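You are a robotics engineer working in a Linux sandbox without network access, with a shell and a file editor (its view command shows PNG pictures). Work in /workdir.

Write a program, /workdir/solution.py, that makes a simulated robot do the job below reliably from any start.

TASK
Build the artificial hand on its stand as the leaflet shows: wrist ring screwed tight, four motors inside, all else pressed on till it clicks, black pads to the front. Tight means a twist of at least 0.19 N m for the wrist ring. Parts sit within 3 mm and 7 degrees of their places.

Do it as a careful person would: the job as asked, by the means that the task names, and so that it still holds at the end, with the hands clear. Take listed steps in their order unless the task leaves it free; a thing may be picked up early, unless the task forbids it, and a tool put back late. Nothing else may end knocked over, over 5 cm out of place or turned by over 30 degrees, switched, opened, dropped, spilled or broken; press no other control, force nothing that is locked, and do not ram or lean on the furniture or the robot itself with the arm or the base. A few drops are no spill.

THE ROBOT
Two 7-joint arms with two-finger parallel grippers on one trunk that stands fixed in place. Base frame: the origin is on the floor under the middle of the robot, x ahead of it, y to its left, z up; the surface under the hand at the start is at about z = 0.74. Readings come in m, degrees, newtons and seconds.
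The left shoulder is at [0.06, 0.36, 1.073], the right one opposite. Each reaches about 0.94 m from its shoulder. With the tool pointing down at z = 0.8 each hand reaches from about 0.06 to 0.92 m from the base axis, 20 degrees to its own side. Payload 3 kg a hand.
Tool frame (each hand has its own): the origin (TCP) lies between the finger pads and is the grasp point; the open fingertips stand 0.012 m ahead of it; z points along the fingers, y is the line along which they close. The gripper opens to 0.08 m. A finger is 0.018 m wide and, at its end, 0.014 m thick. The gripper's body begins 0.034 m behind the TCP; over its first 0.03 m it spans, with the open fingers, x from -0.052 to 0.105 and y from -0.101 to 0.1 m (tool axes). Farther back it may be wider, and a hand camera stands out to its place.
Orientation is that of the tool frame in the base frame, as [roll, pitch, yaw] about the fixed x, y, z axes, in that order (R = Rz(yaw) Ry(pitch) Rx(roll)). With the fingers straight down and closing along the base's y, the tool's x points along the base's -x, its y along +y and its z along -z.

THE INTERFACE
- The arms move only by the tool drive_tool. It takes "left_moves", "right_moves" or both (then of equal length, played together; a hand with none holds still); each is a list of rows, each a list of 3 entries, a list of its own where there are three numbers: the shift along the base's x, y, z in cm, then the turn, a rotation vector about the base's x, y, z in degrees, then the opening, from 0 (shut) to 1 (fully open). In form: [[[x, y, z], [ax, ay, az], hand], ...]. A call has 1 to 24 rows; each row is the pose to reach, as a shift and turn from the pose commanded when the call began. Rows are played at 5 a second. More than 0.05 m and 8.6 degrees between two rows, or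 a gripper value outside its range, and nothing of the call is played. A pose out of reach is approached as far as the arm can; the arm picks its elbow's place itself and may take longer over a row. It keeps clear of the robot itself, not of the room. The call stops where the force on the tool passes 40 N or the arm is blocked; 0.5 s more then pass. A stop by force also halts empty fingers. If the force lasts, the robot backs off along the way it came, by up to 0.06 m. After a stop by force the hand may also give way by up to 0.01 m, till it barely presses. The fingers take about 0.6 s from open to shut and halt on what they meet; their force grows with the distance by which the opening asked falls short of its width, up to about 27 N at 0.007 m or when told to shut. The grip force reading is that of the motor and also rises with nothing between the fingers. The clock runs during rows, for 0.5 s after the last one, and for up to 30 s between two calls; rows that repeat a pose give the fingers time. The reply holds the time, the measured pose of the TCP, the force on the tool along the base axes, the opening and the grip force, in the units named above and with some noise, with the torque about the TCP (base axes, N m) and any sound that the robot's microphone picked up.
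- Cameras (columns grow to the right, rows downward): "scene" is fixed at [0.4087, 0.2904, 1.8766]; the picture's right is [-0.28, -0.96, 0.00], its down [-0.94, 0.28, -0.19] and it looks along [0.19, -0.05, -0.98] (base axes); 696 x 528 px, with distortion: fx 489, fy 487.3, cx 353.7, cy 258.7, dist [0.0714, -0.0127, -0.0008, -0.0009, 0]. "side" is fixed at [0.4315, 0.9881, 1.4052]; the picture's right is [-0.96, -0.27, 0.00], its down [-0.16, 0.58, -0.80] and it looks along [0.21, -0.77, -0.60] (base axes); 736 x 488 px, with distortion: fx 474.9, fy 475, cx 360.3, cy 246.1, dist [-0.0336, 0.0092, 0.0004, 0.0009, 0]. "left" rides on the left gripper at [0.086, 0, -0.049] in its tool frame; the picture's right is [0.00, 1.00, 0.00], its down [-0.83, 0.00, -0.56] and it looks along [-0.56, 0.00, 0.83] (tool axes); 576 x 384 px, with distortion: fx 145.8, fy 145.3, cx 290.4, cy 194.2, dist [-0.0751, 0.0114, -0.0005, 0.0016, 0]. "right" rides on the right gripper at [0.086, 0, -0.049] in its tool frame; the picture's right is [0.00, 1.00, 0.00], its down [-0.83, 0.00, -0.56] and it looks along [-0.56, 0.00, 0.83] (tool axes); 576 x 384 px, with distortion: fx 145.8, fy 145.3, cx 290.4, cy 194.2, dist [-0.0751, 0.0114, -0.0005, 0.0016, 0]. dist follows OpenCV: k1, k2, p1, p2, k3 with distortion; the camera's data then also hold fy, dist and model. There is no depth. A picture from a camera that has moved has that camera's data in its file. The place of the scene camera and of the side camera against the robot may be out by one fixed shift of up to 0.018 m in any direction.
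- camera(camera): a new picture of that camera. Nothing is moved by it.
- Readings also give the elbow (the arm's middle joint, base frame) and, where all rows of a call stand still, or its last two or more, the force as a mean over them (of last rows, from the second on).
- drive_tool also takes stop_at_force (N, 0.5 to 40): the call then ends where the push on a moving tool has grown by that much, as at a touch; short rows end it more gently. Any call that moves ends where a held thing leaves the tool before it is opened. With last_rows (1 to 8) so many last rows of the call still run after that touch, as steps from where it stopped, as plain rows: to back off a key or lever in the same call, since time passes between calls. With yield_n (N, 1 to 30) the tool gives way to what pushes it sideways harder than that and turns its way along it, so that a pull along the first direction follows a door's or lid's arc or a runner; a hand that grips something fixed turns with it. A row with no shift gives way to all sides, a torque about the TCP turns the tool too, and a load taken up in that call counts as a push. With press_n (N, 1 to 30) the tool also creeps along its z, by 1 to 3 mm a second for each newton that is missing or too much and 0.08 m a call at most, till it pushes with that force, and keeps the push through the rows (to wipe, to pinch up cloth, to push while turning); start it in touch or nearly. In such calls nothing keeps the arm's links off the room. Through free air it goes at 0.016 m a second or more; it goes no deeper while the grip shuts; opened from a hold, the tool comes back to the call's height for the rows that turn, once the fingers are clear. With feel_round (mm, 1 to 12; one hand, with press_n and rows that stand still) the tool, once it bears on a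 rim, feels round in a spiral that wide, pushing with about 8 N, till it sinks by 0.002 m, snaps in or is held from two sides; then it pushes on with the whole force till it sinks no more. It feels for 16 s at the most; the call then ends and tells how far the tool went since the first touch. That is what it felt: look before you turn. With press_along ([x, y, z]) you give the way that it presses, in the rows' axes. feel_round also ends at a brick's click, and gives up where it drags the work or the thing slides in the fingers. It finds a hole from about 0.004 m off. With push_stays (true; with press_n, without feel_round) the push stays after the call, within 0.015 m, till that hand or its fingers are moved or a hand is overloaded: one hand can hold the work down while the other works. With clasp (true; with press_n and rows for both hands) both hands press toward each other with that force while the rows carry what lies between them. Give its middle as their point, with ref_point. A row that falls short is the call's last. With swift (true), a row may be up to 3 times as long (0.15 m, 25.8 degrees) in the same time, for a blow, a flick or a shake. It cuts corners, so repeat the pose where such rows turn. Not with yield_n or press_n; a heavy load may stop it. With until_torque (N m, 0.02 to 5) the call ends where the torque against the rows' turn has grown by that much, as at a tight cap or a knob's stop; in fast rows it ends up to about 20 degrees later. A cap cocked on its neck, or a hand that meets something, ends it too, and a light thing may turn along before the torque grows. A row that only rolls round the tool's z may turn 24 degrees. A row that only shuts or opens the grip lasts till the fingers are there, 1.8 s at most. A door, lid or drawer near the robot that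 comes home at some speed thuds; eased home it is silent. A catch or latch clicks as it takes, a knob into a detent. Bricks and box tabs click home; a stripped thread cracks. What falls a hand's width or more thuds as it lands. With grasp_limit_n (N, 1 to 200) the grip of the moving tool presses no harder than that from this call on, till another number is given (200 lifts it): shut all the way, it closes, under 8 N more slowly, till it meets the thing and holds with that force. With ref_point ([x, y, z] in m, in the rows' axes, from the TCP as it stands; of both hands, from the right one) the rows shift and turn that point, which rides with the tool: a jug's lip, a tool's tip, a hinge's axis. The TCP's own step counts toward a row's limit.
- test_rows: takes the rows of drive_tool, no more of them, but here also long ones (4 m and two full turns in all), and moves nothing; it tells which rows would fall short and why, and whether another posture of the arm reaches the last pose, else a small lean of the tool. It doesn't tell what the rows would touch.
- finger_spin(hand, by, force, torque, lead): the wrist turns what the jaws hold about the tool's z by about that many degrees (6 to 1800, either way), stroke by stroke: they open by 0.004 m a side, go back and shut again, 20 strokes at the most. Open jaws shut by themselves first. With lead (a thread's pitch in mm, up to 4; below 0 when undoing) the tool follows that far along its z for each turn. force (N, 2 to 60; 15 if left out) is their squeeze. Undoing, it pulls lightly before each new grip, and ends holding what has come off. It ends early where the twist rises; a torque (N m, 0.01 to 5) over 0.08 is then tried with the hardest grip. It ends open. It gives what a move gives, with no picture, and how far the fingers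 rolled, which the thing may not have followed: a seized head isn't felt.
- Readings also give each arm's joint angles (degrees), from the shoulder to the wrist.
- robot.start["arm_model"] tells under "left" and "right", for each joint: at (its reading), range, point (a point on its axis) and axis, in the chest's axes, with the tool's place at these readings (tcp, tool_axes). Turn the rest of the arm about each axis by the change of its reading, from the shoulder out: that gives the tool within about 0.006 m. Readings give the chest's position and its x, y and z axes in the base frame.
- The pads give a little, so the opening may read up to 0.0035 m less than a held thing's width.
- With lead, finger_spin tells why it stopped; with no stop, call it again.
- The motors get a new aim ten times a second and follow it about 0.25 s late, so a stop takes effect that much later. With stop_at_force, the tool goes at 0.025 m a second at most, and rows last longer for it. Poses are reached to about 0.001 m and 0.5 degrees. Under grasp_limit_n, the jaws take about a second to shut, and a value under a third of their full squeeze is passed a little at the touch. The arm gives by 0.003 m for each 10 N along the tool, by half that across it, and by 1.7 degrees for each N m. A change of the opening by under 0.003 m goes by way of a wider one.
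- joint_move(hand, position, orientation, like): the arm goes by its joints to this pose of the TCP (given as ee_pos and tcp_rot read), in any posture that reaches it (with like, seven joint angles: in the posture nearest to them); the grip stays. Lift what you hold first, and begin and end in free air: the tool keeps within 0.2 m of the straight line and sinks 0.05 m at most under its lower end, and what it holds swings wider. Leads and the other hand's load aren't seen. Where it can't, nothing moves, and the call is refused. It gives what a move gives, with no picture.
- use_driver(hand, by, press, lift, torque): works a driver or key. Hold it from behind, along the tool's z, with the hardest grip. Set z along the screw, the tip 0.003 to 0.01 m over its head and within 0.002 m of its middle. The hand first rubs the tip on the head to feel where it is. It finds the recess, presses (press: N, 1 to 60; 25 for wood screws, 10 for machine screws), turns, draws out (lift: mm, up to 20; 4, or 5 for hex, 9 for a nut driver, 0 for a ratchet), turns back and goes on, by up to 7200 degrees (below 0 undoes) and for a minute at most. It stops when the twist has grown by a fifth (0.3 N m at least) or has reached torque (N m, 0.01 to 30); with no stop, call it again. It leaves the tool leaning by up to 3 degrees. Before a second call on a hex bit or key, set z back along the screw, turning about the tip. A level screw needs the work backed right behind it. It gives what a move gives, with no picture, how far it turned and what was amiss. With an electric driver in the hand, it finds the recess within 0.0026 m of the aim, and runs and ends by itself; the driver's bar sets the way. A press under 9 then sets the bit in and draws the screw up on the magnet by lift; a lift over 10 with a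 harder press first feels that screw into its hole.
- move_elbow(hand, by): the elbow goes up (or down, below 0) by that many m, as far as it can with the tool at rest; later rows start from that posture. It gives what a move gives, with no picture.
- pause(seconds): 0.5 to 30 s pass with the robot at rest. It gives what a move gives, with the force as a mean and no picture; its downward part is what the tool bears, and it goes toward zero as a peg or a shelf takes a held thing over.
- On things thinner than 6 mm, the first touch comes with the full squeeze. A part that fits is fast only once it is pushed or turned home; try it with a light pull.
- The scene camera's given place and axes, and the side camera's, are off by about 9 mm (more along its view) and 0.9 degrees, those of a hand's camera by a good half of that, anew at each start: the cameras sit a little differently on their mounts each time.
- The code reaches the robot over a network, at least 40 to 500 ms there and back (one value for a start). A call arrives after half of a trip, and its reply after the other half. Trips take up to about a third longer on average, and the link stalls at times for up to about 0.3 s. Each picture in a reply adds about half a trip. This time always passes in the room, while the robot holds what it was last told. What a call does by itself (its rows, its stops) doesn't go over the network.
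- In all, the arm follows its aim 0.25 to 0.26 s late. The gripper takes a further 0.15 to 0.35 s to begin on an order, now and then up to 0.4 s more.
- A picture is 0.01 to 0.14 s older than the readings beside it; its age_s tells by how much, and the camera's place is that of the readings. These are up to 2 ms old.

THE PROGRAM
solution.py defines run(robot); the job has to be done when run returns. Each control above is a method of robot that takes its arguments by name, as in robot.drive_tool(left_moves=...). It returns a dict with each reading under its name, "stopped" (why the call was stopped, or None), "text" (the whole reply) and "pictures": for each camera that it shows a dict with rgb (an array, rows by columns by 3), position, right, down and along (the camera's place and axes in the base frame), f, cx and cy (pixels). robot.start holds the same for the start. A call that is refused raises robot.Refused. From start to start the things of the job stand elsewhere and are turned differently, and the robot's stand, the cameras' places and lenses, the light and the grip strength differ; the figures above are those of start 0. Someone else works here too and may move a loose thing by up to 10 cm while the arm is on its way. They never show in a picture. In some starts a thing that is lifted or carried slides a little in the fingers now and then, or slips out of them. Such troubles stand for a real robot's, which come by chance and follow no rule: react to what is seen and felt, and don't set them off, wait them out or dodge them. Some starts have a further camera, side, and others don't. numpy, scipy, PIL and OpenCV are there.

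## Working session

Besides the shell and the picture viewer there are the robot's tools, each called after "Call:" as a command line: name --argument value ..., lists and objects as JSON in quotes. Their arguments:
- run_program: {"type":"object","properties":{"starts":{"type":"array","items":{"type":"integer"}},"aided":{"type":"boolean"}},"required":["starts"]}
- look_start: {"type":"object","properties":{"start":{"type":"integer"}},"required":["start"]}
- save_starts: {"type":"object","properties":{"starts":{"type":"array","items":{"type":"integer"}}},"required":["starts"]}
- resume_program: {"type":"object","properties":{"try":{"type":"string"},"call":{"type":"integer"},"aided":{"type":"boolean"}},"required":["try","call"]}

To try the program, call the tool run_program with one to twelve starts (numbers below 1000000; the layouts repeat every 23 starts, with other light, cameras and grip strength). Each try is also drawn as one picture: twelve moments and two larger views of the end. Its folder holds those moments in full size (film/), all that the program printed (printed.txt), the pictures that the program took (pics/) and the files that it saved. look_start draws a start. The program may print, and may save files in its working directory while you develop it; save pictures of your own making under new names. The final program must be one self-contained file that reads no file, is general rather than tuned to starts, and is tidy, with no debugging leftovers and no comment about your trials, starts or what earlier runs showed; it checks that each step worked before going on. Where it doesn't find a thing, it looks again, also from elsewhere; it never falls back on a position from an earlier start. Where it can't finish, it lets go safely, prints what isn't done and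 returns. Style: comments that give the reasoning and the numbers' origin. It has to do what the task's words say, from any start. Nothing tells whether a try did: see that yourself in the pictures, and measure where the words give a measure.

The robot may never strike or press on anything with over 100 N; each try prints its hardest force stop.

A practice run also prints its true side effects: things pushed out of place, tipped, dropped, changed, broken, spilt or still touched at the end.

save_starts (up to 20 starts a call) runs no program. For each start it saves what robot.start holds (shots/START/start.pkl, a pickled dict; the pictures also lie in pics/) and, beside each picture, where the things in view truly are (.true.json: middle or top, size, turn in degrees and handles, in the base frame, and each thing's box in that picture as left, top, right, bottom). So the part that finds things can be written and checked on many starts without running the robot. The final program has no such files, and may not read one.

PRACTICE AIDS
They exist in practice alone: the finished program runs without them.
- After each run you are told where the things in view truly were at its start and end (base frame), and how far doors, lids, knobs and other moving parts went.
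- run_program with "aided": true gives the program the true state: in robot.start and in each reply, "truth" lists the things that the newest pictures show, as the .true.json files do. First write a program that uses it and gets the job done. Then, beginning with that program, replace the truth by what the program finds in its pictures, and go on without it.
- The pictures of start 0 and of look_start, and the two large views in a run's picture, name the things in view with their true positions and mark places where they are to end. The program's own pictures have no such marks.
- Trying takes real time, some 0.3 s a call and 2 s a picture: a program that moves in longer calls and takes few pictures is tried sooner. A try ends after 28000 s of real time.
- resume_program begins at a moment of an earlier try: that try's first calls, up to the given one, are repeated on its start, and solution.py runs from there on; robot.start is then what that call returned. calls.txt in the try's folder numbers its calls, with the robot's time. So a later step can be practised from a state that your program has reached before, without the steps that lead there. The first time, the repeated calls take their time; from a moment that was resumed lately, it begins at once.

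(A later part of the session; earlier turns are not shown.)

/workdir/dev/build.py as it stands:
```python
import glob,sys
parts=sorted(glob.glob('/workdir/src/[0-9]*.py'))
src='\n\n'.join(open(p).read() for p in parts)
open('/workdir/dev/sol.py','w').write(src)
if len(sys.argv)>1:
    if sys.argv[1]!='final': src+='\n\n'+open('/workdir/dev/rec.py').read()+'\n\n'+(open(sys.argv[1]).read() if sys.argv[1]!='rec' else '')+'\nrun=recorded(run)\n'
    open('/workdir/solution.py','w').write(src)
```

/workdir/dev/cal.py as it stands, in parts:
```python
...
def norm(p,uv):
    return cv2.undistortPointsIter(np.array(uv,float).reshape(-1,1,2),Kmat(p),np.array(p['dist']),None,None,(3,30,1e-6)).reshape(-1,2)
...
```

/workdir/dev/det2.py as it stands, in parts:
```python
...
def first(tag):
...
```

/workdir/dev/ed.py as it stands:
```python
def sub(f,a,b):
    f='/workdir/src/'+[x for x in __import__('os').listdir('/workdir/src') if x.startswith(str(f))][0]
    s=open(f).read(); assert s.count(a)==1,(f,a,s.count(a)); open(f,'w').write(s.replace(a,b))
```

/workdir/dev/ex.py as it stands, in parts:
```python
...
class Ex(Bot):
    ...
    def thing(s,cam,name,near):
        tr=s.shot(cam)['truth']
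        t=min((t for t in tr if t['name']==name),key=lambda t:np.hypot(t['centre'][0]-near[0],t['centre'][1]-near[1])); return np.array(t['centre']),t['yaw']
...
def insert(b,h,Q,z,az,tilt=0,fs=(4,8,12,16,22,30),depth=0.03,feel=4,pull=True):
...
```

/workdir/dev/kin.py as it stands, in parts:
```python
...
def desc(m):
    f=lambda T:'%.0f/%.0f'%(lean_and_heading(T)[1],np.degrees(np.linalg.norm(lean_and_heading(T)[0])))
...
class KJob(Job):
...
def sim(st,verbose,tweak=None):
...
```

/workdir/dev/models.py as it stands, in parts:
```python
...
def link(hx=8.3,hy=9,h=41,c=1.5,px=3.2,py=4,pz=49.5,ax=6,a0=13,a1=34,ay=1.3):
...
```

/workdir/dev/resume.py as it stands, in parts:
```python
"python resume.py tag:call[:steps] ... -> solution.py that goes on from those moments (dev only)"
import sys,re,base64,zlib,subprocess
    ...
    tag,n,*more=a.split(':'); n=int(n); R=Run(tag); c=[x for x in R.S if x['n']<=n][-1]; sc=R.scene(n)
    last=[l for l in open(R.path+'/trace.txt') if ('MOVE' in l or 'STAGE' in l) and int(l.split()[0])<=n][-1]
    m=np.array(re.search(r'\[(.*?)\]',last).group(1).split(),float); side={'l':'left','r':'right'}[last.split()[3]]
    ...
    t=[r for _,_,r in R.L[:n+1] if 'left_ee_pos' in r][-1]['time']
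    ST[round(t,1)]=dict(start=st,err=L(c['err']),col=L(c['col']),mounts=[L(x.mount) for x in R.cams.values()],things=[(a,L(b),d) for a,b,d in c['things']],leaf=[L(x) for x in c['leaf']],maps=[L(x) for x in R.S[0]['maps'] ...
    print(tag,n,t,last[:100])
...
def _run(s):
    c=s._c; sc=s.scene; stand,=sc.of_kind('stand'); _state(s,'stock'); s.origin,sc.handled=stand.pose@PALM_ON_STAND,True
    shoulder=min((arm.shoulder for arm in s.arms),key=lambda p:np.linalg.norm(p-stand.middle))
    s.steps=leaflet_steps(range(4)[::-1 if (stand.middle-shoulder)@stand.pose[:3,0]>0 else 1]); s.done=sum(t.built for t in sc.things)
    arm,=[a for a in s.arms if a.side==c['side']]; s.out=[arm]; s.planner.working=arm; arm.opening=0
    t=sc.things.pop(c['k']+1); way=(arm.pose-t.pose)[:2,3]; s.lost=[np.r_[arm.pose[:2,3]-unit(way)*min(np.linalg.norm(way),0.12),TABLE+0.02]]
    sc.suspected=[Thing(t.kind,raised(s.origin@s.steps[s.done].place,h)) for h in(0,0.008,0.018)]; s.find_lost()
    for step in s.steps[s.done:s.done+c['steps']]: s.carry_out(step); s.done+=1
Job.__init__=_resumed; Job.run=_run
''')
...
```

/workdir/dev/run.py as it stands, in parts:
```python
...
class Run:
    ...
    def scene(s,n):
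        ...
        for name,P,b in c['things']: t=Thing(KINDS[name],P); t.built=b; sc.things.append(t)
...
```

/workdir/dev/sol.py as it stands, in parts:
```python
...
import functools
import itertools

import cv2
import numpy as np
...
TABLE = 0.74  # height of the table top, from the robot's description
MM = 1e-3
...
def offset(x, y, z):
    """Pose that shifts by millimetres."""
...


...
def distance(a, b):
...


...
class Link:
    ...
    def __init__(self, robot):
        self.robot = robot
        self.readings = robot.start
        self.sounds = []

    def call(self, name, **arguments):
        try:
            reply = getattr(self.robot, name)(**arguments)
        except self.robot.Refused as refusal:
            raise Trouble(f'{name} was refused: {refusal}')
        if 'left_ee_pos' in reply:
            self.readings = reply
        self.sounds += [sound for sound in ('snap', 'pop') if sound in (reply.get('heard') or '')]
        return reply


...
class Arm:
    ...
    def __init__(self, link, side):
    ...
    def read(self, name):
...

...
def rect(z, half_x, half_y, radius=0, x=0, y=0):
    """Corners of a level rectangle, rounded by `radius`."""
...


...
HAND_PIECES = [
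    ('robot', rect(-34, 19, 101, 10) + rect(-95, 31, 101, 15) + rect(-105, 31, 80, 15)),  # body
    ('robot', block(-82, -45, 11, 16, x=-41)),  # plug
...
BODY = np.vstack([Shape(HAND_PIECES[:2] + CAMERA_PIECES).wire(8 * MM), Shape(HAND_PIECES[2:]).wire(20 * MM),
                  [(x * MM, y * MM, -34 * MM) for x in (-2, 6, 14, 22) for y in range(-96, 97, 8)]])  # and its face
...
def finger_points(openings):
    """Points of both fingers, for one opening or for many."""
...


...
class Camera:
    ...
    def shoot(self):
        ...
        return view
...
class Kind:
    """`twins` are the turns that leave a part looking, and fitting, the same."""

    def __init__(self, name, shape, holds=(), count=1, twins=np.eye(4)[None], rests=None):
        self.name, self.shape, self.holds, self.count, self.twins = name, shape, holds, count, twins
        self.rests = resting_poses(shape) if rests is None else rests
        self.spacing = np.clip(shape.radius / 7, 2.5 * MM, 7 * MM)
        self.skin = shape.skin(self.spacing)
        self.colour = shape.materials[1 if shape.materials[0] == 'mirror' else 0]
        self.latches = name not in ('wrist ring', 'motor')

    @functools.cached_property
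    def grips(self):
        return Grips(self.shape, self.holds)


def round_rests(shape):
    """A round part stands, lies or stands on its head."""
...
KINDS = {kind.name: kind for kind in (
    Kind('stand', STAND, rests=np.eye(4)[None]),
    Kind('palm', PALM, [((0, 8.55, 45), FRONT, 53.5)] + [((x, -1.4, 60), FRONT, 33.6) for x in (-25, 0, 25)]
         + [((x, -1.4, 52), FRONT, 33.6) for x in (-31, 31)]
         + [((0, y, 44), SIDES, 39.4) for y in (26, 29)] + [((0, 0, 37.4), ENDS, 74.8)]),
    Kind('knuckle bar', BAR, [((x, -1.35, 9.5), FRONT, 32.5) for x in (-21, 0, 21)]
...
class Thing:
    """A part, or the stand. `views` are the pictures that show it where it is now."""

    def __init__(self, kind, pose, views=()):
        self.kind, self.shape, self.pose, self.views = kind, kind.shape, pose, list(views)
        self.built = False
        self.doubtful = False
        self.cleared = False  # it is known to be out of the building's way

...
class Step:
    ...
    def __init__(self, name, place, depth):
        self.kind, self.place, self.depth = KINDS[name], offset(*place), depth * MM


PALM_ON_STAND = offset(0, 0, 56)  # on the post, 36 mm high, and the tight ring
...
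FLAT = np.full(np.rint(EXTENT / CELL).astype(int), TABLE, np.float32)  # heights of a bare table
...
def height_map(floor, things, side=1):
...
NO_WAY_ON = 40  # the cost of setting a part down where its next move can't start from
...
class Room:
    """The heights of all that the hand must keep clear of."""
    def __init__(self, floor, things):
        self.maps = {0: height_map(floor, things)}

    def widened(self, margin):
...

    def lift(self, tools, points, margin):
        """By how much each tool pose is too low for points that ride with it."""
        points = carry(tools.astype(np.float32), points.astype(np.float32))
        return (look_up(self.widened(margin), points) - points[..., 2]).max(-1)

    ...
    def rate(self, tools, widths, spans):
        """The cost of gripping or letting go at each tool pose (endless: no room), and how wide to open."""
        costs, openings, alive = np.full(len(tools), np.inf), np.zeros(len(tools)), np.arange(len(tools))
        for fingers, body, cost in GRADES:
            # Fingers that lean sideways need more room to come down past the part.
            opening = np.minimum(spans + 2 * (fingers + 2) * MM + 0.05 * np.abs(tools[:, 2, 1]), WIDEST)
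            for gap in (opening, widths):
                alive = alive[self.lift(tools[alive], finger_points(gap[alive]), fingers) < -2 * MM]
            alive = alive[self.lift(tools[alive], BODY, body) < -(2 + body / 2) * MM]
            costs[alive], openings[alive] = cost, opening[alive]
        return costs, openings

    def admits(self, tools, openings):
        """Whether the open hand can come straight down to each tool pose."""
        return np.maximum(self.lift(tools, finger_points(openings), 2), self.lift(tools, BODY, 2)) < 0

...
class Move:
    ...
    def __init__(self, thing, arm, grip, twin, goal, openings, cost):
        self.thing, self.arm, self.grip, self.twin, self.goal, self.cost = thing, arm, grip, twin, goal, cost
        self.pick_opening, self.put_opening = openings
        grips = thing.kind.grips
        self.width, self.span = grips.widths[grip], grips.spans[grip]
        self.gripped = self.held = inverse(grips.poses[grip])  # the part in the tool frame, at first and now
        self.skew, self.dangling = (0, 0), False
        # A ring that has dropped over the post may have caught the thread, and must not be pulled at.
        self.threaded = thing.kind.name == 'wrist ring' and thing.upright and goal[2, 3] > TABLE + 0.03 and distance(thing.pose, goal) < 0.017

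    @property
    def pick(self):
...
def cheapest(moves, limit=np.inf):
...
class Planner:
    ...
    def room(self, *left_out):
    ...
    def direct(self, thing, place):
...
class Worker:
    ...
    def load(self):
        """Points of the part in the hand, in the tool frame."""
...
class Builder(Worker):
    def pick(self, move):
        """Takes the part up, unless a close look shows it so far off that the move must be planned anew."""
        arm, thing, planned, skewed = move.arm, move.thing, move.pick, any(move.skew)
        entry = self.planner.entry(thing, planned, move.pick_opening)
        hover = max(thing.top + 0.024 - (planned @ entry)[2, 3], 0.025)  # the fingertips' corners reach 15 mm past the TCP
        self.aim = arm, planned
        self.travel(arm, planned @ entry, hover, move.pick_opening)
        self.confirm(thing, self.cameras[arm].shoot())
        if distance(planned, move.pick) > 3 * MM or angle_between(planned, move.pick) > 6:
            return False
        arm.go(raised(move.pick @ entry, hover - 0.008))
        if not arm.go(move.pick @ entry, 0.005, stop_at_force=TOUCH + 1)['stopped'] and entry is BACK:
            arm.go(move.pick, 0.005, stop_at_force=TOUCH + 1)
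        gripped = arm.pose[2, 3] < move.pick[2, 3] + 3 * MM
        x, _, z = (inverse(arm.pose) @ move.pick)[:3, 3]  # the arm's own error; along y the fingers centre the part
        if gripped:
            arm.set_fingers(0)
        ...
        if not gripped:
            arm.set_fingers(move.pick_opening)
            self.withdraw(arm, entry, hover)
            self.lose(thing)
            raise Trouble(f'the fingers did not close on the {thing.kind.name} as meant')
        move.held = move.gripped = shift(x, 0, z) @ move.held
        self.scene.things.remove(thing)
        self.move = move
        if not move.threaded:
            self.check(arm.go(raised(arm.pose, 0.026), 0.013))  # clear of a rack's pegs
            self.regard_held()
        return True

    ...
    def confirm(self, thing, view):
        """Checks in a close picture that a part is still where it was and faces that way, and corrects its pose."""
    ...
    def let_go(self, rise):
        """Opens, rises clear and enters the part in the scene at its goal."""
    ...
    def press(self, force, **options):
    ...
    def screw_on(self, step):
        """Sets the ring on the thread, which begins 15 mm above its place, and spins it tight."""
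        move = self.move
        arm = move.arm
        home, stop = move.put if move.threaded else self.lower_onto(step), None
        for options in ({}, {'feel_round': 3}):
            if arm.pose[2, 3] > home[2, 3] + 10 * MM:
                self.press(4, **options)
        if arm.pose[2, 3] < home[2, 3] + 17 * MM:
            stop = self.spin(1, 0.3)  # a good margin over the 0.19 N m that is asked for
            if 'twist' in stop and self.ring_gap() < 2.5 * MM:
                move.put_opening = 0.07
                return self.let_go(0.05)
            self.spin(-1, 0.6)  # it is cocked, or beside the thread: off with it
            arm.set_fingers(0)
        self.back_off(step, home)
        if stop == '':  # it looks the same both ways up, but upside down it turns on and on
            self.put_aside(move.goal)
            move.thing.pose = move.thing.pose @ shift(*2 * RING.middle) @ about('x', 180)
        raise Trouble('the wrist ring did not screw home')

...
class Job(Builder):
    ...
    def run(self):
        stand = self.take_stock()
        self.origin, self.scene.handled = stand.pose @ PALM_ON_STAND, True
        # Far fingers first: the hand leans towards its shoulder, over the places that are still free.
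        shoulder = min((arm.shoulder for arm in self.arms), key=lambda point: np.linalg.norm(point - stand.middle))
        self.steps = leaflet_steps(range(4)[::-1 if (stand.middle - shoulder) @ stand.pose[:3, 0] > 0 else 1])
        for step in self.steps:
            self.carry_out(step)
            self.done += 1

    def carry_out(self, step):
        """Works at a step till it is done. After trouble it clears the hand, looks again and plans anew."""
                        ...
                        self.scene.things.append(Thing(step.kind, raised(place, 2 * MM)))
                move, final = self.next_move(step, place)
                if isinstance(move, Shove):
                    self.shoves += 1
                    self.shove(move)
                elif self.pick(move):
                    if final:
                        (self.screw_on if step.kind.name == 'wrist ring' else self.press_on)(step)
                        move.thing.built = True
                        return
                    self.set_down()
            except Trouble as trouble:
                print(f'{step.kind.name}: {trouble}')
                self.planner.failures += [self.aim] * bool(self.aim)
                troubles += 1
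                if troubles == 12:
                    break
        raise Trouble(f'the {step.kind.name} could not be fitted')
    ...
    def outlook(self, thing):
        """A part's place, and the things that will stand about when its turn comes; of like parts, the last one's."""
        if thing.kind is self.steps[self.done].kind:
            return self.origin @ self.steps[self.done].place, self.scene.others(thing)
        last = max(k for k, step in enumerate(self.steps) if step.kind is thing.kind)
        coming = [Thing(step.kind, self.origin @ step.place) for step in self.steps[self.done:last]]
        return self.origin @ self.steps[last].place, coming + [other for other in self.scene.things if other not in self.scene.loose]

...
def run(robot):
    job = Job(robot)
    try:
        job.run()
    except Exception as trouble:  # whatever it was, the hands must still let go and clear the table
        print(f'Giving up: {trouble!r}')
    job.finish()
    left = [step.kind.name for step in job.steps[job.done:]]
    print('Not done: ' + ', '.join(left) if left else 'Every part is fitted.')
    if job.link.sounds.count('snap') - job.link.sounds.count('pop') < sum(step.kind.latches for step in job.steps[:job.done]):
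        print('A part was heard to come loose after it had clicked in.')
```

```bash
cd /workdir/runs; OMP_NUM_THREADS=1 python - <<'EOF'
import json,glob,numpy as np
def segs(run):
    C=[l.split() for l in open(run+'/calls.txt')]; P=sorted(glob.glob(run+'/pics/*.json'))
    P=[p for p in P if not p.split('/')[-1].startswith('000') and 'true' not in p]
    out=[];cur=[];prev=0;k=0
    for n,t,_,name in C:
        t=float(t)
        if name=='camera':
            j=json.load(open(P[k])); k+=1
            out.append((int(n),np.round(j['position'],3).tolist(),cur)); cur=[]
        else: cur.append(round(t-prev,1))
        prev=t
    return out
for s in segs('044_start93'):
    if s[0]>72: print(*s)
EOF
```

```text
74 [0.572, 0.333, 0.809] [5.1]
77 [0.845, 0.304, 0.887] [14.9, 4.4]
82 [0.846, 0.304, 0.861] [1.8, 2.6, 1.9, 1.4]
84 [0.781, 0.316, 0.861] [2.9]
91 [0.716, 0.082, 0.859] [1.4, 2.1, 1.1, 1.6, 1.8, 5.2]
96 [0.716, 0.083, 0.838] [1.8, 2.4, 1.4, 1.4]
98 [0.716, 0.136, 0.823] [5.8]
106 [0.756, 0.067, 0.824] [1.6, 2.2, 1.0, 1.6, 1.4, 5.1, 5.0]
111 [0.754, 0.067, 0.821] [2.4, 2.2, 1.4, 1.4]
113 [0.5, 0.122, 0.822] [3.8]
121 [0.596, 0.276, 0.832] [1.5, 1.8, 1.1, 1.4, 1.5, 4.5, 3.0]
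126 [0.596, 0.276, 0.829] [1.6, 1.9, 2.0, 1.4]
128 [0.716, 0.185, 0.888] [3.1]
133 [0.723, 0.188, 0.841] [1.7, 3.0, 71.3, 25.5]
137 [0.781, 0.317, 0.888] [2.7, 1.6, 2.8]
142 [0.78, 0.318, 0.861] [1.7, 2.6, 1.9, 1.4]
144 [0.768, 0.198, 0.92] [3.1]
151 [0.776, 0.404, 0.851] [1.6, 2.2, 2.2, 1.5, 2.2, 3.3]
156 [0.776, 0.401, 0.851] [1.6, 1.7, 1.4, 1.4]
158 [0.718, 0.153, 0.967] [4.3]
166 [0.762, 0.432, 0.85] [1.6, 1.5, 5.2, 1.6, 1.8, 1.5, 4.4]
171 [0.763, 0.428, 0.852] [1.5, 1.6, 1.5, 1.4]
173 [0.738, 0.183, 0.965] [4.3]
181 [0.772, 0.484, 0.851] [1.6, 1.4, 5.7, 1.6, 1.4, 1.4, 4.5]
186 [0.772, 0.483, 0.851] [1.5, 1.7, 1.4, 1.4]
188 [0.738, 0.204, 0.966] [4.4]
196 [0.782, 0.586, 0.819] [1.5, 1.4, 5.1, 1.6, 1.4, 1.5, 5.2]
201 [0.781, 0.586, 0.82] [1.5, 1.6, 1.5, 1.4]
203 [0.734, 0.24, 0.936] [4.9]
211 [0.809, -0.002, 0.876] [1.5, 1.5, 7.5, 1.6, 1.4, 1.5, 4.2]
216 [0.809, -0.002, 0.857] [1.9, 2.2, 1.9, 1.5]
218 [0.759, 0.17, 0.987] [4.8]
225 [0.633, 0.113, 0.858] [1.6, 2.1, 1.7, 1.4, 1.2, 3.3]
230 [0.633, 0.114, 0.858] [1.6, 1.6, 1.8, 1.4]
233 [0.876, 0.11, 0.953] [4.2, 2.2]
241 [0.724, -0.011, 0.863] [1.6, 1.4, 4.5, 1.8, 1.4, 1.3, 3.3]
246 [0.726, -0.01, 0.86] [1.7, 1.9, 1.4, 1.4]
249 [0.756, 0.124, 0.944] [5.0, 2.9]
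256 [0.638, -0.112, 0.848] [1.8, 1.4, 3.5, 2.0, 1.4, 4.0]
261 [0.64, -0.112, 0.834] [1.5, 2.3, 1.4, 1.4]
263 [0.75, 0.126, 0.953] [4.1]
271 [0.583, 0.206, 0.862] [1.7, 1.5, 3.3, 1.2, 1.4, 1.5, 3.0]
276 [0.583, 0.205, 0.847] [1.7, 2.2, 1.4, 1.5]
278 [0.845, 0.08, 0.996] [5.4]
287 [0.587, 0.008, 0.855] [1.6, 1.5, 2.7, 1.7, 1.4, 1.3, 4.4, 4.2]
292 [0.587, 0.007, 0.832] [1.7, 2.4, 1.4, 1.5]
296 [0.758, 0.19, 0.986] [4.0, 3.3, 1.8]
305 [0.589, 0.252, 0.87] [1.6, 1.6, 3.1, 1.4, 1.5, 1.2, 3.2, 3.0]
310 [0.588, 0.253, 0.851] [1.6, 2.4, 1.5, 1.4]
314 [0.76, 0.202, 1.0] [3.8, 3.3, 2.0]
322 [0.559, 0.326, 0.781] [1.7, 1.4, 2.9, 1.4, 1.5, 2.4, 4.8]
327 [0.558, 0.325, 0.783] [1.8, 1.6, 1.4, 1.4]
329 [0.652, 0.238, 0.895] [4.4]
338 [0.572, 0.252, 0.87] [1.4, 2.1, 1.2, 1.4, 1.4, 4.4, 2.5, 4.0]
343 [0.57, 0.251, 0.849] [1.6, 2.4, 1.5, 1.4]
346 [0.758, 0.225, 0.994] [4.3, 2.0]
353 [0.514, 0.001, 0.855] [1.6, 1.9, 1.4, 1.4, 1.6, 3.9]
358 [0.513, 0.0, 0.845] [1.6, 2.1, 1.4, 1.4]
361 [0.844, 0.078, 1.033] [3.9, 3.4]
369 [0.559, 0.107, 0.855] [1.6, 1.9, 1.4, 1.5, 3.9, 3.4, 4.7]
374 [0.559, 0.105, 0.838] [1.6, 2.2, 1.4, 1.5]
377 [0.75, 0.186, 1.03] [5.2, 1.9]
386 [0.822, -0.262, 0.863] [1.6, 1.5, 3.1, 1.4, 1.5, 6.8, 1.6, 5.0]
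391 [0.82, -0.262, 0.846] [1.5, 2.4, 1.5, 1.4]
393 [0.748, -0.012, 0.845] [4.0]
403 [0.683, 0.091, 0.862] [1.5, 2.1, 1.0, 1.5, 1.4, 3.6, 3.4, 3.5, 3.2]
408 [0.681, 0.092, 0.846] [1.8, 2.2, 1.4, 1.4]
411 [0.748, 0.202, 1.035] [5.2, 2.0]
419 [0.779, -0.152, 0.808] [1.8, 1.5, 3.0, 1.5, 1.4, 5.3, 5.2]
424 [0.78, -0.151, 0.791] [1.6, 2.3, 1.4, 1.4]
426 [0.544, 0.06, 0.791] [4.6]
435 [0.559, 0.061, 0.855] [1.4, 2.1, 1.1, 1.4, 1.4, 3.4, 3.0, 4.7]
440 [0.562, 0.06, 0.839] [1.6, 2.2, 1.6, 1.5]
443 [0.75, 0.228, 1.025] [5.4, 2.1]
```

```bash
cd /workdir; cat > solution.py <<'EOF'
def run(robot):
    print(robot.start['text'][:900], robot.start.get('stopped'))
EOF
```

```text
(no output)
```

Call:
resume_program --try "044_start93" --call 107

```text
start 93: the program ran to its end; ended at 274 s after 0 calls; force stops 0; side effects: none; picture: runs/046_start93/film.png
truly, at the start (base frame, m): finger motor middle [0.875, 0.624, 0.757], turned -79.0 degrees; finger motor middle [0.836, 0.425, 0.759], turned -96.0 degrees; finger motor middle [0.831, 0.379, 0.759], turned -96.0 degrees; finger motor middle [0.825, 0.333, 0.759], turned -96.0 degrees; wrist ring middle [0.642, 0.203, 0.75], turned -66.0 degrees; hand palm middle [0.831, 0.206, 0.777], turned -99.0 degrees; knuckle bar middle [0.757, -0.033, 0.758], turned -150.0 degrees; finger link middle [0.639, 0.315, 0.765], turned 50.0 degrees; fingertip middle [0.644, 0.12, 0.762], turned 4.0 degrees; finger link middle [0.599, 0.119, 0.765], turned 11.0 degrees; fingertip middle [0.787, -0.186, 0.762], turned -155.0 degrees; finger link middle [0.663, 0.333, 0.75], turned -86.0 degrees; fingertip middle [0.596, -0.029, 0.762], turned 70.0 degrees; finger link middle [0.809, 0.088, 0.777], turned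 -176.0 degrees; fingertip middle [0.854, -0.085, 0.762], turned 42.0 degrees; thumb link middle [0.65, 0.007, 0.762], turned 167.0 degrees
truly, at the end (base frame, m): finger motor middle [0.875, 0.624, 0.757], turned -79.0 degrees; finger motor middle [0.836, 0.425, 0.759], turned -96.0 degrees; finger motor middle [0.831, 0.379, 0.759], turned -96.0 degrees; finger motor middle [0.825, 0.333, 0.759], turned -96.0 degrees; wrist ring middle [0.642, 0.203, 0.75], turned -66.0 degrees; hand palm middle [0.83, 0.231, 0.777], turned -60.0 degrees; knuckle bar middle [0.757, -0.033, 0.758], turned -150.0 degrees; finger link middle [0.639, 0.315, 0.765], turned 50.0 degrees; fingertip middle [0.644, 0.12, 0.762], turned 4.0 degrees; finger link middle [0.599, 0.119, 0.765], turned 11.0 degrees; fingertip middle [0.787, -0.186, 0.762], turned -155.0 degrees; finger link middle [0.663, 0.333, 0.75], turned -86.0 degrees; fingertip middle [0.596, -0.029, 0.762], turned 70.0 degrees; finger link middle [0.651, 0.071, 0.765], turned 45.0 degrees; fingertip middle [0.854, -0.085, 0.762], turned 42.0 degrees; thumb link middle [0.65, 0.007, 0.762], turned 167.0 degrees
time: 273.4
left_ee_pos: [0.848, 0.0303, 0.8023]
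left_tcp_rot: [-179.8, 19.9, 157.8]
left_ft_force: [0.2, -0.9, -1.3]
left_torque: [0.01, -0.01, 0.01]
left_width: 0.0252
left_gripper_force: 0.1
left_joint angles: [30.0, 74.5, -15.4, 45.6, 19.6, 41.7, -6.3]
left_elbow: [0.3527, 0.2154, 1.0781]
right_ee_pos: [0.5807, -0.5203, 1.0604]
right_tcp_rot: [-180.0, -19.8, 179.7]
right_ft_force: [0.0, -0.2, 0.7]
right_torque: [-0.01, -0.04, -0.01]
right_width: 0.0803
right_gripper_force: 0.0
right_joint angles: [-18.7, 11.7, 3.7, 102.5, -5.7, 85.1, -13.2]
right_elbow: [0.1992, -0.4009, 1.3642]
left joints allow a turn about the tool's z of: [220.0, -130.0]
chest position: [-0.0, -0.0, 1.0729]
chest axes: [[1.0, 0.0, 0.0], [0.0, 1.0, 0.0], [0.0, 0.0, 1.0]] None
```

```bash
cd /workdir; cp solution_v7_final.py solution.py
```

```text
(no output)
```

```bash
cd /workdir/dev; cp -r ../src ../src_v7; cat > /tmp/e.py <<'EOF'
from ed import sub
sub(0, "import itertools\n", "import itertools\nimport re\n")
sub(20, """        self.sounds = []
""", """        self.sounds = []  # a part snaps as it clicks in, and pops as it comes loose
        self.hands_at_pop = None
""")
sub(20, """        self.sounds += [sound for sound in ('snap', 'pop') if sound in (reply.get('heard') or '')]
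""", """        sounds = re.findall('snap|pop', reply.get('heard') or '')
        if 'pop' in sounds:
            self.hands_at_pop = np.array([self.readings['left_ee_pos'], self.readings['right_ee_pos']])
        self.sounds += sounds
""")
sub(30, "rect(-34, 19, 101, 10) + rect(-95, 31, 101, 15) + rect(-105, 31, 80, 15)", "rect(-34, 19, 101, 10) + rect(-98, 31, 104, 15) + rect(-107, 31, 80, 15)")
sub(60, """        self.maps = {0: height_map(floor, things)}
""", """        self.things, self.maps = things, {0: height_map(floor, things)}
""")
sub(60, """    def lift(self, tools, points, margin):
""", """    @functools.cached_property
    def built(self):
        return Room(FLAT, [thing for thing in self.things if thing.built])

    def lift(self, tools, points, margin):
""")
sub(60, """            costs[alive], openings[alive] = cost, opening[alive]
        return costs, openings
""", """            costs[alive], openings[alive] = cost, opening[alive]
        # Brushing past a built part with a few newtons is enough to unlatch it.
        alive = np.isfinite(costs)
        costs[alive] += 4 * (self.built.lift(tools[alive], BODY, 10) > 0)
        return costs, openings
""")
sub(60, """        # A ring that has dropped over the post may have caught the thread, and must not be pulled at.
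        self.threaded = thing.kind.name == 'wrist ring' and thing.upright and goal[2, 3] > TABLE + 0.03 and distance(thing.pose, goal) < 0.017
""", """        # A built part must not be pulled at; nor must a ring that has dropped over the post, and may have caught the thread.
        self.attached = thing.built or (thing.kind.name == 'wrist ring' and thing.upright and goal[2, 3] > TABLE + 0.03
                                        and distance(thing.pose, goal) < 0.017)
""")
sub(45, """    def __init__(self, kind, pose, views=()):
        self.kind, self.shape, self.pose, self.views = kind, kind.shape, pose, list(views)
        self.built = False
""", """    def __init__(self, kind, pose, views=(), built=False):
        self.kind, self.shape, self.pose, self.views, self.built = kind, kind.shape, pose, list(views), built
""")
sub(45, """        self.kind, self.place, self.depth = KINDS[name], offset(*place), depth * MM
""", """        self.kind, self.place, self.depth = KINDS[name], offset(*place), depth * MM
        self.thing = None  # the part that has been put there
""")
sub(70, """        self.confirm(thing, self.cameras[arm].shoot())
""", """        if not thing.built:
            self.confirm(thing, self.cameras[arm].shoot())
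""")
sub(70, "        if not move.threaded:\n", "        if not move.attached:\n")
sub(70, "move.put if move.threaded else", "move.put if move.attached else")
sub(70, """        for step in self.steps:
            self.carry_out(step)
            self.done += 1
""", """        while self.done < len(self.steps):
            self.carry_out(self.steps[self.done])
            self.done += 1
            self.make_fast()

    def loosened(self):
        \"\"\"How many of the built parts have been heard to come loose again.\"\"\"
        sounds = self.link.sounds
        return sum(step.kind.latches for step in self.steps[:self.done]) - sounds.count('snap') + sounds.count('pop')

    def make_fast(self):
        \"\"\"A pop tells that a part has come loose, but not which. So those that can still be gripped are pressed again,
        each with all that it stands on, and the nearest first. One that has fallen off is fitted anew.
        \"\"\"
        hands, self.link.hands_at_pop = self.link.hands_at_pop, None
        suspects = [step for step in self.steps[:self.done] if step.kind.latches and hands is not None]
        for step in sorted(suspects, key=lambda step: np.linalg.norm(hands - step.thing.middle, axis=1).min()):
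            move = self.loosened() > 0 and not self.move and self.planner.direct(step.thing, step.thing.pose)
            try:
                if move and self.pick(move):
                    print(f'After a pop, the {step.kind.name} is pressed again')
                    for force in (10, 16):
                        if self.loosened() > 0:
                            self.press(force)
                    self.let_go(0.03)
            except Trouble as trouble:
                print(f'{step.kind.name}: {trouble}')
            if step.thing not in self.scene.things:
                step.thing.built = False
                self.done -= 1
                self.steps.remove(step)
                self.steps.insert(self.done, step)
""")
sub(70, """                        move.thing.built = True
""", """                        step.thing, move.thing.built = move.thing, True
""")
sub(70, "coming = [Thing(step.kind, self.origin @ step.place) for", "coming = [Thing(step.kind, self.origin @ step.place, built=True) for")
sub(70, """    if job.link.sounds.count('snap') - job.link.sounds.count('pop') < sum(step.kind.latches for step in job.steps[:job.done]):
        print('A part was heard to come loose after it had clicked in.')
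""", """    if job.loosened() > 0:
        print('A part was heard to come loose, and has not clicked in again.')
""")
EOF
PYTHONPATH=. python /tmp/e.py; python build.py; grep -n "threaded" sol.py *.py | head; cat ed.py; sed -n 1,200p kin.py
```

```text
def sub(f,a,b):
    f='/workdir/src/'+[x for x in __import__('os').listdir('/workdir/src') if x.startswith(str(f))][0]
    s=open(f).read(); assert s.count(a)==1,(f,a,s.count(a)); open(f,'w').write(s.replace(a,b))
"planner test with a robot that only has kinematics"
from det import *
import traceback
class Fake:
    Refused=Replay.Refused
    def __init__(s,start): s.start=start; s.r=dict(start); s.t=0; s.calls=0; s.notes=[]; s.jm=0
    def joint_move(s,hand,like,position,orientation):
        s.jm+=1; s.r=dict(s.r); s.r.update({hand+'_ee_pos':position,hand+'_tcp_rot':orientation,hand+'_joint angles':like,'stopped':None}); return s.r
    def drive_tool(s,**k):
        side='left' if 'left_moves' in k else 'right'; a=s.job.arms[side=='right']; rows=k[side+'_moves']; P=a.pose
        Q=np.array([frame(rotation(np.radians(r[1]))@P[:3,:3],P[:3,3]+np.array(r[0])/100) for r in rows]); A=np.concatenate([P[None],Q])
        assert distance(A[1:],A[:-1]).max()<0.0501 and angle_between(A[1:],A[:-1]).max()<8.6 and len(rows)<=24,(distance(A[1:],A[:-1]).max(),angle_between(A[1:],A[:-1]).max())
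        s.t+=0.2*len(rows)+0.9; s.calls+=1; s.top=max(getattr(s,'top',0),Q[:,2,3].max()*(s.job.move is not None))
        J,miss=a.track(Q); fl=s.job.planner.room().forearm_lift(a,J)[0].max()
        if miss.max()>4e-3 or flipped(J).any() or fl>0.01: s.notes.append('%s %s miss %.0f flip %d fore %.0f %s'%(side[0],s.job.log[-1][2][:60] if s.job.log else '',miss.max()*1e3,flipped(J).any(),fl*1e3,np.degrees(J[-1]).round()))
        s.r=dict(s.r); s.r.update({side+'_ee_pos':Q[-1,:3,3].tolist(),side+'_tcp_rot':Rotation.from_matrix(Q[-1,:3,:3]).as_euler('xyz',degrees=True).tolist(),side+'_joint angles':np.degrees(J[-1]).tolist(),'stopped':None,side+'_width':max(rows[-1][2]*0.08,s.job.width)})
        return s.r
class NoView:
    def aim(s,t): return t
def desc(m):
    f=lambda T:'%.0f/%.0f'%(lean_and_heading(T)[1],np.degrees(np.linalg.norm(lean_and_heading(T)[0])))
    if isinstance(m,Shove): return f"SHOVE {m.arm.side[0]} {m.thing.kind.name} {m.thing.middle.round(3)} z{np.degrees(np.arccos(m.thing.pose[2,2].clip(-1,1))):.0f} tool {f(m.start)} {m.start[:3,3].round(3)} -> {m.end[:3,3].round(3)} o{m.opening*1e3:.0f} out {(m.out*1e3).round()} c{m.cost:.1f}"
    return f"{m.arm.side[0]} {m.thing.kind.name} {m.thing.middle[:2].round(2)} z{np.degrees(np.arccos(m.thing.pose[2,2].clip(-1,1))):.0f} pick {f(m.pick)} o{(m.pick_opening-m.width)*1e3:.0f} put {f(m.put)} o{(m.put_opening-m.width)*1e3:.0f} tcp{(inverse(m.held)[:3,3]*1e3).round()} w{m.width*1e3:.0f} c{m.cost:.1f}{' SKEW'+str(m.skew) if any(m.skew) else ''}"
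class KJob(Job):
    width=0
    def take_stock(s):
        for a in s.arms: s.park(a)
        return s.scene.of_kind('stand')[0]
    def confirm(s,t,v): s.width=s.cur.width
    def regard_held(s): pass
    def find_missing(s): s.find_lost()
    def find_lost(s):
        s.lost.clear()
        while s.gone:
            t=s.gone.pop(); t.pose=lay_flat(t.kind,t.pose)[0]; t.pose=raised(t.pose,TABLE-t.foot+0.012*(np.linalg.norm((t.middle-s.origin[:3,3])[:2])<0.0595)); t.cleared=False; s.scene.things.append(t)
    def lose(s,t): s.gone.append(t); super().lose(t)
    def shove(s,m):
        super().shove(m); d=(m.end-m.start)[:3,3]; t=m.thing; t.pose=shift(*(d-0.008*unit(d)))@t.pose
        if m.dragging and landings(t.kind) and np.linalg.norm(d)<0.029: t.pose=moved_about(t.pose,t.middle,np.r_[0,0,0,np.cross([0,0,1],unit(d))*np.radians(50 if t.pose[2,2]<-0.9 else 30)])
    def press_on(s,step): s.lower_onto(step); s.let_go(0.03)
    screw_on=press_on
    def let_go(s,r): s.width=0; super().let_go(r)
    def next_move(s,step,place):
        m,f=super().next_move(step,place); s.cur=m; s.log.append((f,m.cost,desc(m)+('' if f or isinstance(m,Shove) else f' -> {m.goal[:2,3].round(2)} z{np.degrees(np.arccos(m.goal[2,2].clip(-1,1))):.0f}'))); return m,f
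def sim(st,verbose,tweak=None):
    link,arms,cams,V,sc=cached(st); R=Fake(link.robot.start); j=KJob(R); R.job=j; j.scene=j.planner.scene=sc; j.log=[]; j.gone=[]; j.cur=None; t0=time.time()
    for c in j.cameras.values(): c.shoot=NoView
    for k,n in sc.missing().items():
        P={1:shift(0.58,0.6,TABLE),16:shift(0.752,0.112,0.752)@about('z',177),20:shift(0.771,0.13,0.752)@about('z',115)}[st]; sc.things.append(Thing(k,P@k.rests[0]))
    if tweak: tweak(sc)
    try: j.run(); j.finish()
    except Exception: print(traceback.format_exc()[-300:])
    print(st,'done',j.done,'stagings',sum(not f for f,_,_ in j.log),'worst %.1f'%max([c for f,c,_ in j.log if f]+[0]),'robot s %.0f'%R.t,'calls',R.calls,'cpu %.0f'%(time.time()-t0),'top %.2f'%R.top,'jm',R.jm,*['\n      ! '+n for n in R.notes],flush=True)
    for f,c,d in j.log:
        if verbose>1 or (verbose and not f): print('   ',d)
    return j
if __name__=='__main__':
    for st in map(int,sys.argv[2:]): sim(st,int(sys.argv[1]))
```

```bash
cd /workdir/dev; python - <<'EOF'
s=open('resume.py').read()
a=s.index("    t=sc.things.pop(c['k']+1)"); b=s.index("Job.__init__=_resumed")
s=s[:a]+"""    arm.opening=arm.width
    for step in s.steps[:s.done]: step.thing=min((t for t in sc.things if t.built and t.kind is step.kind),key=lambda t:distance(t.pose,s.origin@step.place))
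    s.link.sounds=['snap']*sum(st.kind.latches for st in s.steps[:s.done])+['pop']; s.link.hands_at_pop=np.array([c['hand']]*2)
    print('loosened',s.loosened()); s.make_fast(); print('loosened',s.loosened(),s.done)
"""+s[b:]
s=s.replace("steps=int(more[0]) if more else 1)","hand=R.L[int(more[0])][2]['left_ee_pos'])")
s=s.replace("and int(l.split()[0])<=n][-1]","and int(l.split()[0])<n][-1]")
open('resume_pop.py','w').write(s)
EOF
OMP_NUM_THREADS=1 python resume_pop.py 045_start92:322:316; (OMP_NUM_THREADS=1 nohup python kin.py 2 0 1 2 3 4 5 6 7 8 9 10 11 > /tmp/k1.txt 2>&1 &)
```

```text
045_start92 322 669.1  305  639.0 MOVE l fingertip [ 0.73  -0.09   0.762] z0 pick 166/13 o20 put -89/13 o20 tcp[-0. -2. 25
```

Call:
resume_program --try "045_start92" --call 322 --aided true

```text
start 92: the program ran to its end; ended at 689 s after 8 calls; force stops 0; side effects: none; picture: runs/047_start92/film.png
truly, at the start (base frame, m): finger motor middle [0.666, 0.646, 0.757], turned 47.0 degrees; finger motor middle [0.748, 0.421, 0.759], turned -95.0 degrees; finger motor middle [0.743, 0.375, 0.759], turned -95.0 degrees; finger motor middle [0.739, 0.33, 0.759], turned -95.0 degrees; wrist ring middle [0.591, 0.129, 0.75], turned 103.0 degrees; hand palm middle [0.725, 0.206, 0.777], turned -7.0 degrees; knuckle bar middle [0.875, 0.088, 0.758], turned 126.0 degrees; finger link middle [0.68, 0.325, 0.765], turned 144.0 degrees; fingertip middle [0.79, 0.016, 0.762], turned 99.0 degrees; finger link middle [0.554, 0.416, 0.765], turned 73.0 degrees; fingertip middle [0.821, -0.131, 0.762], turned 142.0 degrees; finger link middle [0.599, 0.53, 0.775], turned 177.0 degrees; fingertip middle [0.695, -0.333, 0.762], turned 138.0 degrees; finger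 link middle [0.559, 0.586, 0.765], turned -44.0 degrees; fingertip middle [0.923, -0.207, 0.762], turned -72.0 degrees; thumb link middle [0.842, 0.352, 0.762], turned -148.0 degrees
truly, at the end (base frame, m): finger motor middle [0.76, 0.142, 0.866], turned -3.0 degrees; finger motor middle [0.76, 0.1, 0.866], turned -133.0 degrees; finger motor middle [0.76, 0.079, 0.866], turned -114.0 degrees; finger motor middle [0.76, 0.121, 0.866], turned -119.0 degrees; wrist ring middle [0.76, 0.11, 0.786], turned 127.0 degrees; hand palm middle [0.768, 0.097, 0.834], turned -90.0 degrees; knuckle bar middle [0.759, 0.11, 0.89], turned -90.0 degrees; finger link middle [0.759, 0.141, 0.917], turned -90.0 degrees; fingertip middle [0.757, 0.078, 0.958], turned -90.0 degrees; finger link middle [0.759, 0.12, 0.92], turned -90.0 degrees; fingertip middle [0.821, -0.131, 0.762], turned 142.0 degrees; finger link middle [0.759, 0.078, 0.92], turned -89.0 degrees; fingertip middle [0.695, -0.333, 0.762], turned 138.0 degrees; finger link middle [0.759, 0.1, 0.923], turned -90.0 degrees; fingertip middle [0.923, -0.207, 0.762], turned -72.0 degrees; thumb link middle [0.756, 0.046, 0.851], turned -90.0 degrees
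loosened 1
After a pop, the thumb tip is pressed again
loosened 0 15
Not done: fingertip, fingertip, fingertip
real s 10 cpu 1 robot s 689.3 calls 8 MB 221
```

```bash
cd /workdir; cat runs/047*/trace.txt | cut -c1-260; grep "done\|!" /tmp/k1.txt
```

```text
   1  673.5    parked left [ 17.  40.  11.  74. -22.  65. -54.] [ -8.  12.  -8. 103.  -4.  85. -15.]
   4  681.0       . drive {'stop_at_force': 4} pos [754.2  33.9 893.1] F [-0.2, 0.5, -1.6]  w 38.7 None  []
   5  682.2       . drive {} pos [754.3  33.7 893.2] F [-1.2, -0.9, 0.4] [-0.63, -0.49, 0.04] w 23.0 None snap []
   5  682.2    picked w 23.0
   7  684.7    let go 
   8  689.3    parked right [  6.  50.  28.  77.   8.  40. -75.] [-15.  12.  -0. 102.  -5.  85. -14.]
0 done 18 stagings 4 worst 8.9 robot s 534 calls 261 cpu 25 top 1.02 jm 2
1 done 18 stagings 5 worst 4.5 robot s 556 calls 271 cpu 21 top 1.02 jm 4
2 done 18 stagings 2 worst 14.5 robot s 491 calls 237 cpu 19 top 1.03 jm 3
3 done 18 stagings 8 worst 3.4 robot s 628 calls 308 cpu 36 top 1.02 jm 0
4 done 18 stagings 5 worst 6.2 robot s 569 calls 274 cpu 29 top 1.02 jm 1
5 done 18 stagings 3 worst 17.0 robot s 510 calls 250 cpu 28 top 1.03 jm 3
6 done 18 stagings 7 worst 8.4 robot s 628 calls 296 cpu 27 top 1.02 jm 5
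7 done 18 stagings 4 worst 3.4 robot s 542 calls 264 cpu 24 top 1.02 jm 2
8 done 18 stagings 5 worst 13.6 robot s 562 calls 272 cpu 24 top 1.02 jm 4
9 done 18 stagings 2 worst 4.0 robot s 489 calls 239 cpu 16 top 1.02 jm 2 
      ! l l finger link [0.69 0.53] z90 pick -6/30 o12 put -150/60 o12 miss 0 flip 0 fore 14 [  50.   83.  -57.   96.   11.  -11. -112.] 
      ! l l finger link [0.69 0.53] z90 pick -6/30 o12 put -150/60 o12 miss 0 flip 0 fore 21 [  50.   86.  -57.   94.   12.  -11. -111.] 
      ! l l finger link [0.69 0.53] z90 pick -6/30 o12 put -150/60 o12 miss 0 flip 0 fore 16 [  50.   86.  -57.   94.   12.  -11. -111.] 
      ! l l finger link [0.69 0.53] z90 pick -6/30 o12 put -150/60 o12 miss 0 flip 0 fore 16 [  50.   86.  -57.   94.   12.  -11. -111.] 
      ! l l finger link [0.69 0.53] z90 pick -6/30 o12 put -150/60 o12 miss 0 flip 0 fore 21 [  50.   81.  -57.   97.   10.  -11. -113.]
10 done 18 stagings 4 worst 6.8 robot s 532 calls 261 cpu 18 top 1.03 jm 0
11 done 18 stagings 2 worst 8.9 robot s 458 calls 228 cpu 16 top 1.02 jm 3
```

```bash
cd /workdir/dev; cat > kin2.py <<'EOF'
from kin import *
nm=KJob.next_move
def next_move(s,step,place):
    m,f=nm(s,step,place)
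    if not isinstance(m,Shove):
        b=s.planner.room(m.thing).built
        gaps=[next((g-1 for g in range(1,14) if b.lift(T[None],BODY,g)[0]>0),99) for T in (m.pick,m.put)]
        fg=[next((g-1 for g in range(1,8) if b.lift(T[None],finger_points(o),g)[0]>0),99) for T,o in ((m.pick,m.pick_opening),(m.put,m.put_opening))]
        if min(gaps)<10 or m.cost>10 or fg[0]<4: print('     near',gaps,fg,'final' if f else 'stage',desc(m))
    return m,f
KJob.next_move=next_move
for st in map(int,sys.argv[1:]): sim(st,0)
EOF
(OMP_NUM_THREADS=1 python kin2.py 0 1 2 3 4 5 6 7 8 9 10 11 > /tmp/k1.txt 2>&1 &); OMP_NUM_THREADS=1 python kin2.py 12 13 14 15 16 17 18 19 20 21 22 > /tmp/k2.txt 2>&1; sleep 20; cat /tmp/k1.txt /tmp/k2.txt | cut -c1-170
```

```text
     near [99, 99] [99, 99] stage l fingertip [0.79 0.02] z0 pick -170/50 o12 put 90/50 o12 tcp[ 0. 10. 34.] w18 c12.3
     near [99, 99] [99, 99] stage l knuckle bar [0.88 0.09] z0 pick -54/30 o8 put -0/30 o12 tcp[ 6. -1. 20.] w32 c10.4
0 done 18 stagings 4 worst 8.9 robot s 534 calls 261 cpu 28 top 1.02 jm 2
1 done 18 stagings 5 worst 4.5 robot s 556 calls 271 cpu 24 top 1.02 jm 4
     near [99, 99] [99, 99] final l knuckle bar [0.79 0.02] z0 pick -26/10 o10 put 0/10 o10 tcp[-0.  2. 39.] w70 c14.5
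2 done 18 stagings 2 worst 14.5 robot s 491 calls 237 cpu 20 top 1.03 jm 3
     near [99, 99] [99, 99] stage l finger link [0.77 0.65] z90 pick -91/10 o12 put 135/56 o12 tcp[-0. -9. 29.] w18 c11.2
3 done 18 stagings 8 worst 3.4 robot s 628 calls 308 cpu 36 top 1.02 jm 0
4 done 18 stagings 5 worst 6.2 robot s 569 calls 274 cpu 32 top 1.02 jm 1
     near [99, 2] [99, 99] final l thumb link [0.89 0.53] z0 pick -151/20 o12 put 90/20 o6 tcp[ 8. -0. 50.] w9 c17.0
5 done 18 stagings 3 worst 17.0 robot s 510 calls 250 cpu 26 top 1.03 jm 3
     near [99, 99] [99, 99] stage l palm [0.91 0.19] z0 pick -71/40 o12 put -60/40 o12 tcp[-29.  -1.  65.] w34 c10.6
     near [99, 99] [99, 99] stage l fingertip [ 0.8  -0.07] z90 pick -175/50 o13 put -63/41 o20 tcp[-10.  -4.  36.] w19 c12.8
6 done 18 stagings 7 worst 8.4 robot s 628 calls 296 cpu 29 top 1.02 jm 5
7 done 18 stagings 4 worst 3.4 robot s 542 calls 264 cpu 30 top 1.02 jm 2
     near [4, 99] [99, 3] final l finger link [0.71 0.28] z0 pick 53/10 o12 put -90/10 o6 tcp[-0. -1. 27.] w20 c13.6
8 done 18 stagings 5 worst 13.6 robot s 562 calls 272 cpu 27 top 1.02 jm 4
9 done 18 stagings 2 worst 4.0 robot s 489 calls 239 cpu 17 top 1.02 jm 2 
      ! l l finger link [0.69 0.53] z90 pick -6/30 o12 put -150/60 o12 miss 0 flip 0 fore 14 [  50.   83.  -57.   96.   11.  -11. -112.] 
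      ! l l finger link [0.69 0.53] z90 pick -6/30 o12 put -150/60 o12 miss 0 flip 0 fore 21 [  50.   86.  -57.   94.   12.  -11. -111.] 
      ! l l finger link [0.69 0.53] z90 pick -6/30 o12 put -150/60 o12 miss 0 flip 0 fore 16 [  50.   86.  -57.   94.   12.  -11. -111.] 
      ! l l finger link [0.69 0.53] z90 pick -6/30 o12 put -150/60 o12 miss 0 flip 0 fore 16 [  50.   86.  -57.   94.   12.  -11. -111.] 
      ! l l finger link [0.69 0.53] z90 pick -6/30 o12 put -150/60 o12 miss 0 flip 0 fore 21 [  50.   81.  -57.   97.   10.  -11. -113.]
10 done 18 stagings 4 worst 6.8 robot s 532 calls 261 cpu 19 top 1.03 jm 0
12 done 18 stagings 2 worst 8.4 robot s 500 calls 239 cpu 23 top 1.03 jm 2
13 done 18 stagings 5 worst 3.7 robot s 554 calls 272 cpu 29 top 1.02 jm 4
14 done 18 stagings 4 worst 3.4 robot s 536 calls 260 cpu 22 top 1.02 jm 2
     near [8, 99] [99, 5] final l finger link [0.78 0.22] z0 pick 42/5 o12 put -90/5 o8 tcp[-0. -1. 27.] w20 c10.5
15 done 18 stagings 2 worst 10.5 robot s 479 calls 237 cpu 20 top 1.03 jm 0
16 done 18 stagings 6 worst 3.8 robot s 574 calls 283 cpu 33 top 1.02 jm 5
17 done 18 stagings 6 worst 5.3 robot s 590 calls 284 cpu 34 top 1.02 jm 3
     near [99, 99] [99, 99] stage l finger link [0.84 0.39] z90 pick -21/0 o12 put 45/0 o12 tcp[-0. -6. 27.] w18 c11.7
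18 done 18 stagings 6 worst 5.9 robot s 602 calls 282 cpu 28 top 1.03 jm 4
19 done 18 stagings 4 worst 5.4 robot s 531 calls 261 cpu 23 top 1.03 jm 3
     near [4, 99] [99, 99] final l thumb link [0.65 0.16] z0 pick 113/30 o12 put -89/30 o12 tcp[15. -1. 37.] w22 c10.5
20 done 18 stagings 4 worst 10.5 robot s 537 calls 260 cpu 21 top 1.03 jm 4
     near [99, 99] [99, 99] stage l fingertip [ 0.55 -0.23] z94 pick 7/34 o12 put -135/60 o12 tcp[ -0. -14.  32.] w18 c10.7
21 done 18 stagings 4 worst 3.5 robot s 534 calls 258 cpu 27 top 1.02 jm 2
22 done 18 stagings 4 worst 3.5 robot s 537 calls 263 cpu 22 top 1.02 jm 2
```

```bash
cd /workdir/dev; cat > /tmp/e.py <<'EOF'
from ed import sub
sub(70, """        if direct:  # one that has failed twice before is tried from another spot
            tries = sum(arm is direct.arm and distance(tool, direct.pick) < 0.03 for arm, tool in self.planner.failures)
            move = tries > 1 and cheapest(map(self.staging, things), NO_WAY_ON)
            return (move, False) if move else (direct, True)
""", """        if direct:  # one that has failed twice, or is more awkward than two easy moves, goes by way of another spot
            tries = sum(arm is direct.arm and distance(tool, direct.pick) < 0.03 for arm, tool in self.planner.failures)
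            limit = NO_WAY_ON if tries > 1 else direct.cost - 1
            move = limit > 6 and cheapest(map(self.staging, things), limit)
            return (move, False) if move else (direct, True)
""")
EOF
PYTHONPATH=. python /tmp/e.py; python build.py; (OMP_NUM_THREADS=1 python kin2.py 0 2 5 6 8  > /tmp/k1.txt 2>&1 &); OMP_NUM_THREADS=1 python kin2.py 11 12 15 20 10 > /tmp/k2.txt 2>&1; sleep 25; cat /tmp/k1.txt /tmp/k2.txt | cut -c1-170
```

```text
     near [99, 99] [99, 99] stage l fingertip [0.79 0.02] z0 pick -170/50 o12 put 90/50 o12 tcp[ 0. 10. 34.] w18 c12.3
     near [99, 99] [99, 99] stage l knuckle bar [0.88 0.09] z0 pick -54/30 o8 put -0/30 o12 tcp[ 6. -1. 20.] w32 c10.4
0 done 18 stagings 5 worst 4.3 robot s 562 calls 272 cpu 31 top 1.02 jm 2
2 done 18 stagings 3 worst 3.5 robot s 524 calls 250 cpu 22 top 1.03 jm 3
5 done 18 stagings 4 worst 5.6 robot s 542 calls 264 cpu 25 top 1.03 jm 4
     near [99, 99] [99, 99] stage l palm [0.91 0.19] z0 pick -71/40 o12 put -60/40 o12 tcp[-29.  -1.  65.] w34 c10.6
     near [99, 99] [99, 99] stage l fingertip [ 0.8  -0.07] z90 pick -175/50 o13 put -63/41 o20 tcp[-10.  -4.  36.] w19 c12.8
6 done 18 stagings 7 worst 8.4 robot s 628 calls 296 cpu 28 top 1.02 jm 5
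11 done 18 stagings 3 worst 3.5 robot s 491 calls 242 cpu 24 top 1.02 jm 3
12 done 18 stagings 3 worst 6.4 robot s 523 calls 252 cpu 21 top 1.03 jm 2
15 done 18 stagings 3 worst 5.6 robot s 495 calls 247 cpu 23 top 1.03 jm 0
20 done 18 stagings 5 worst 3.5 robot s 553 calls 271 cpu 18 top 1.03 jm 4
10 done 18 stagings 4 worst 6.8 robot s 532 calls 261 cpu 19 top 1.03 jm 0
```

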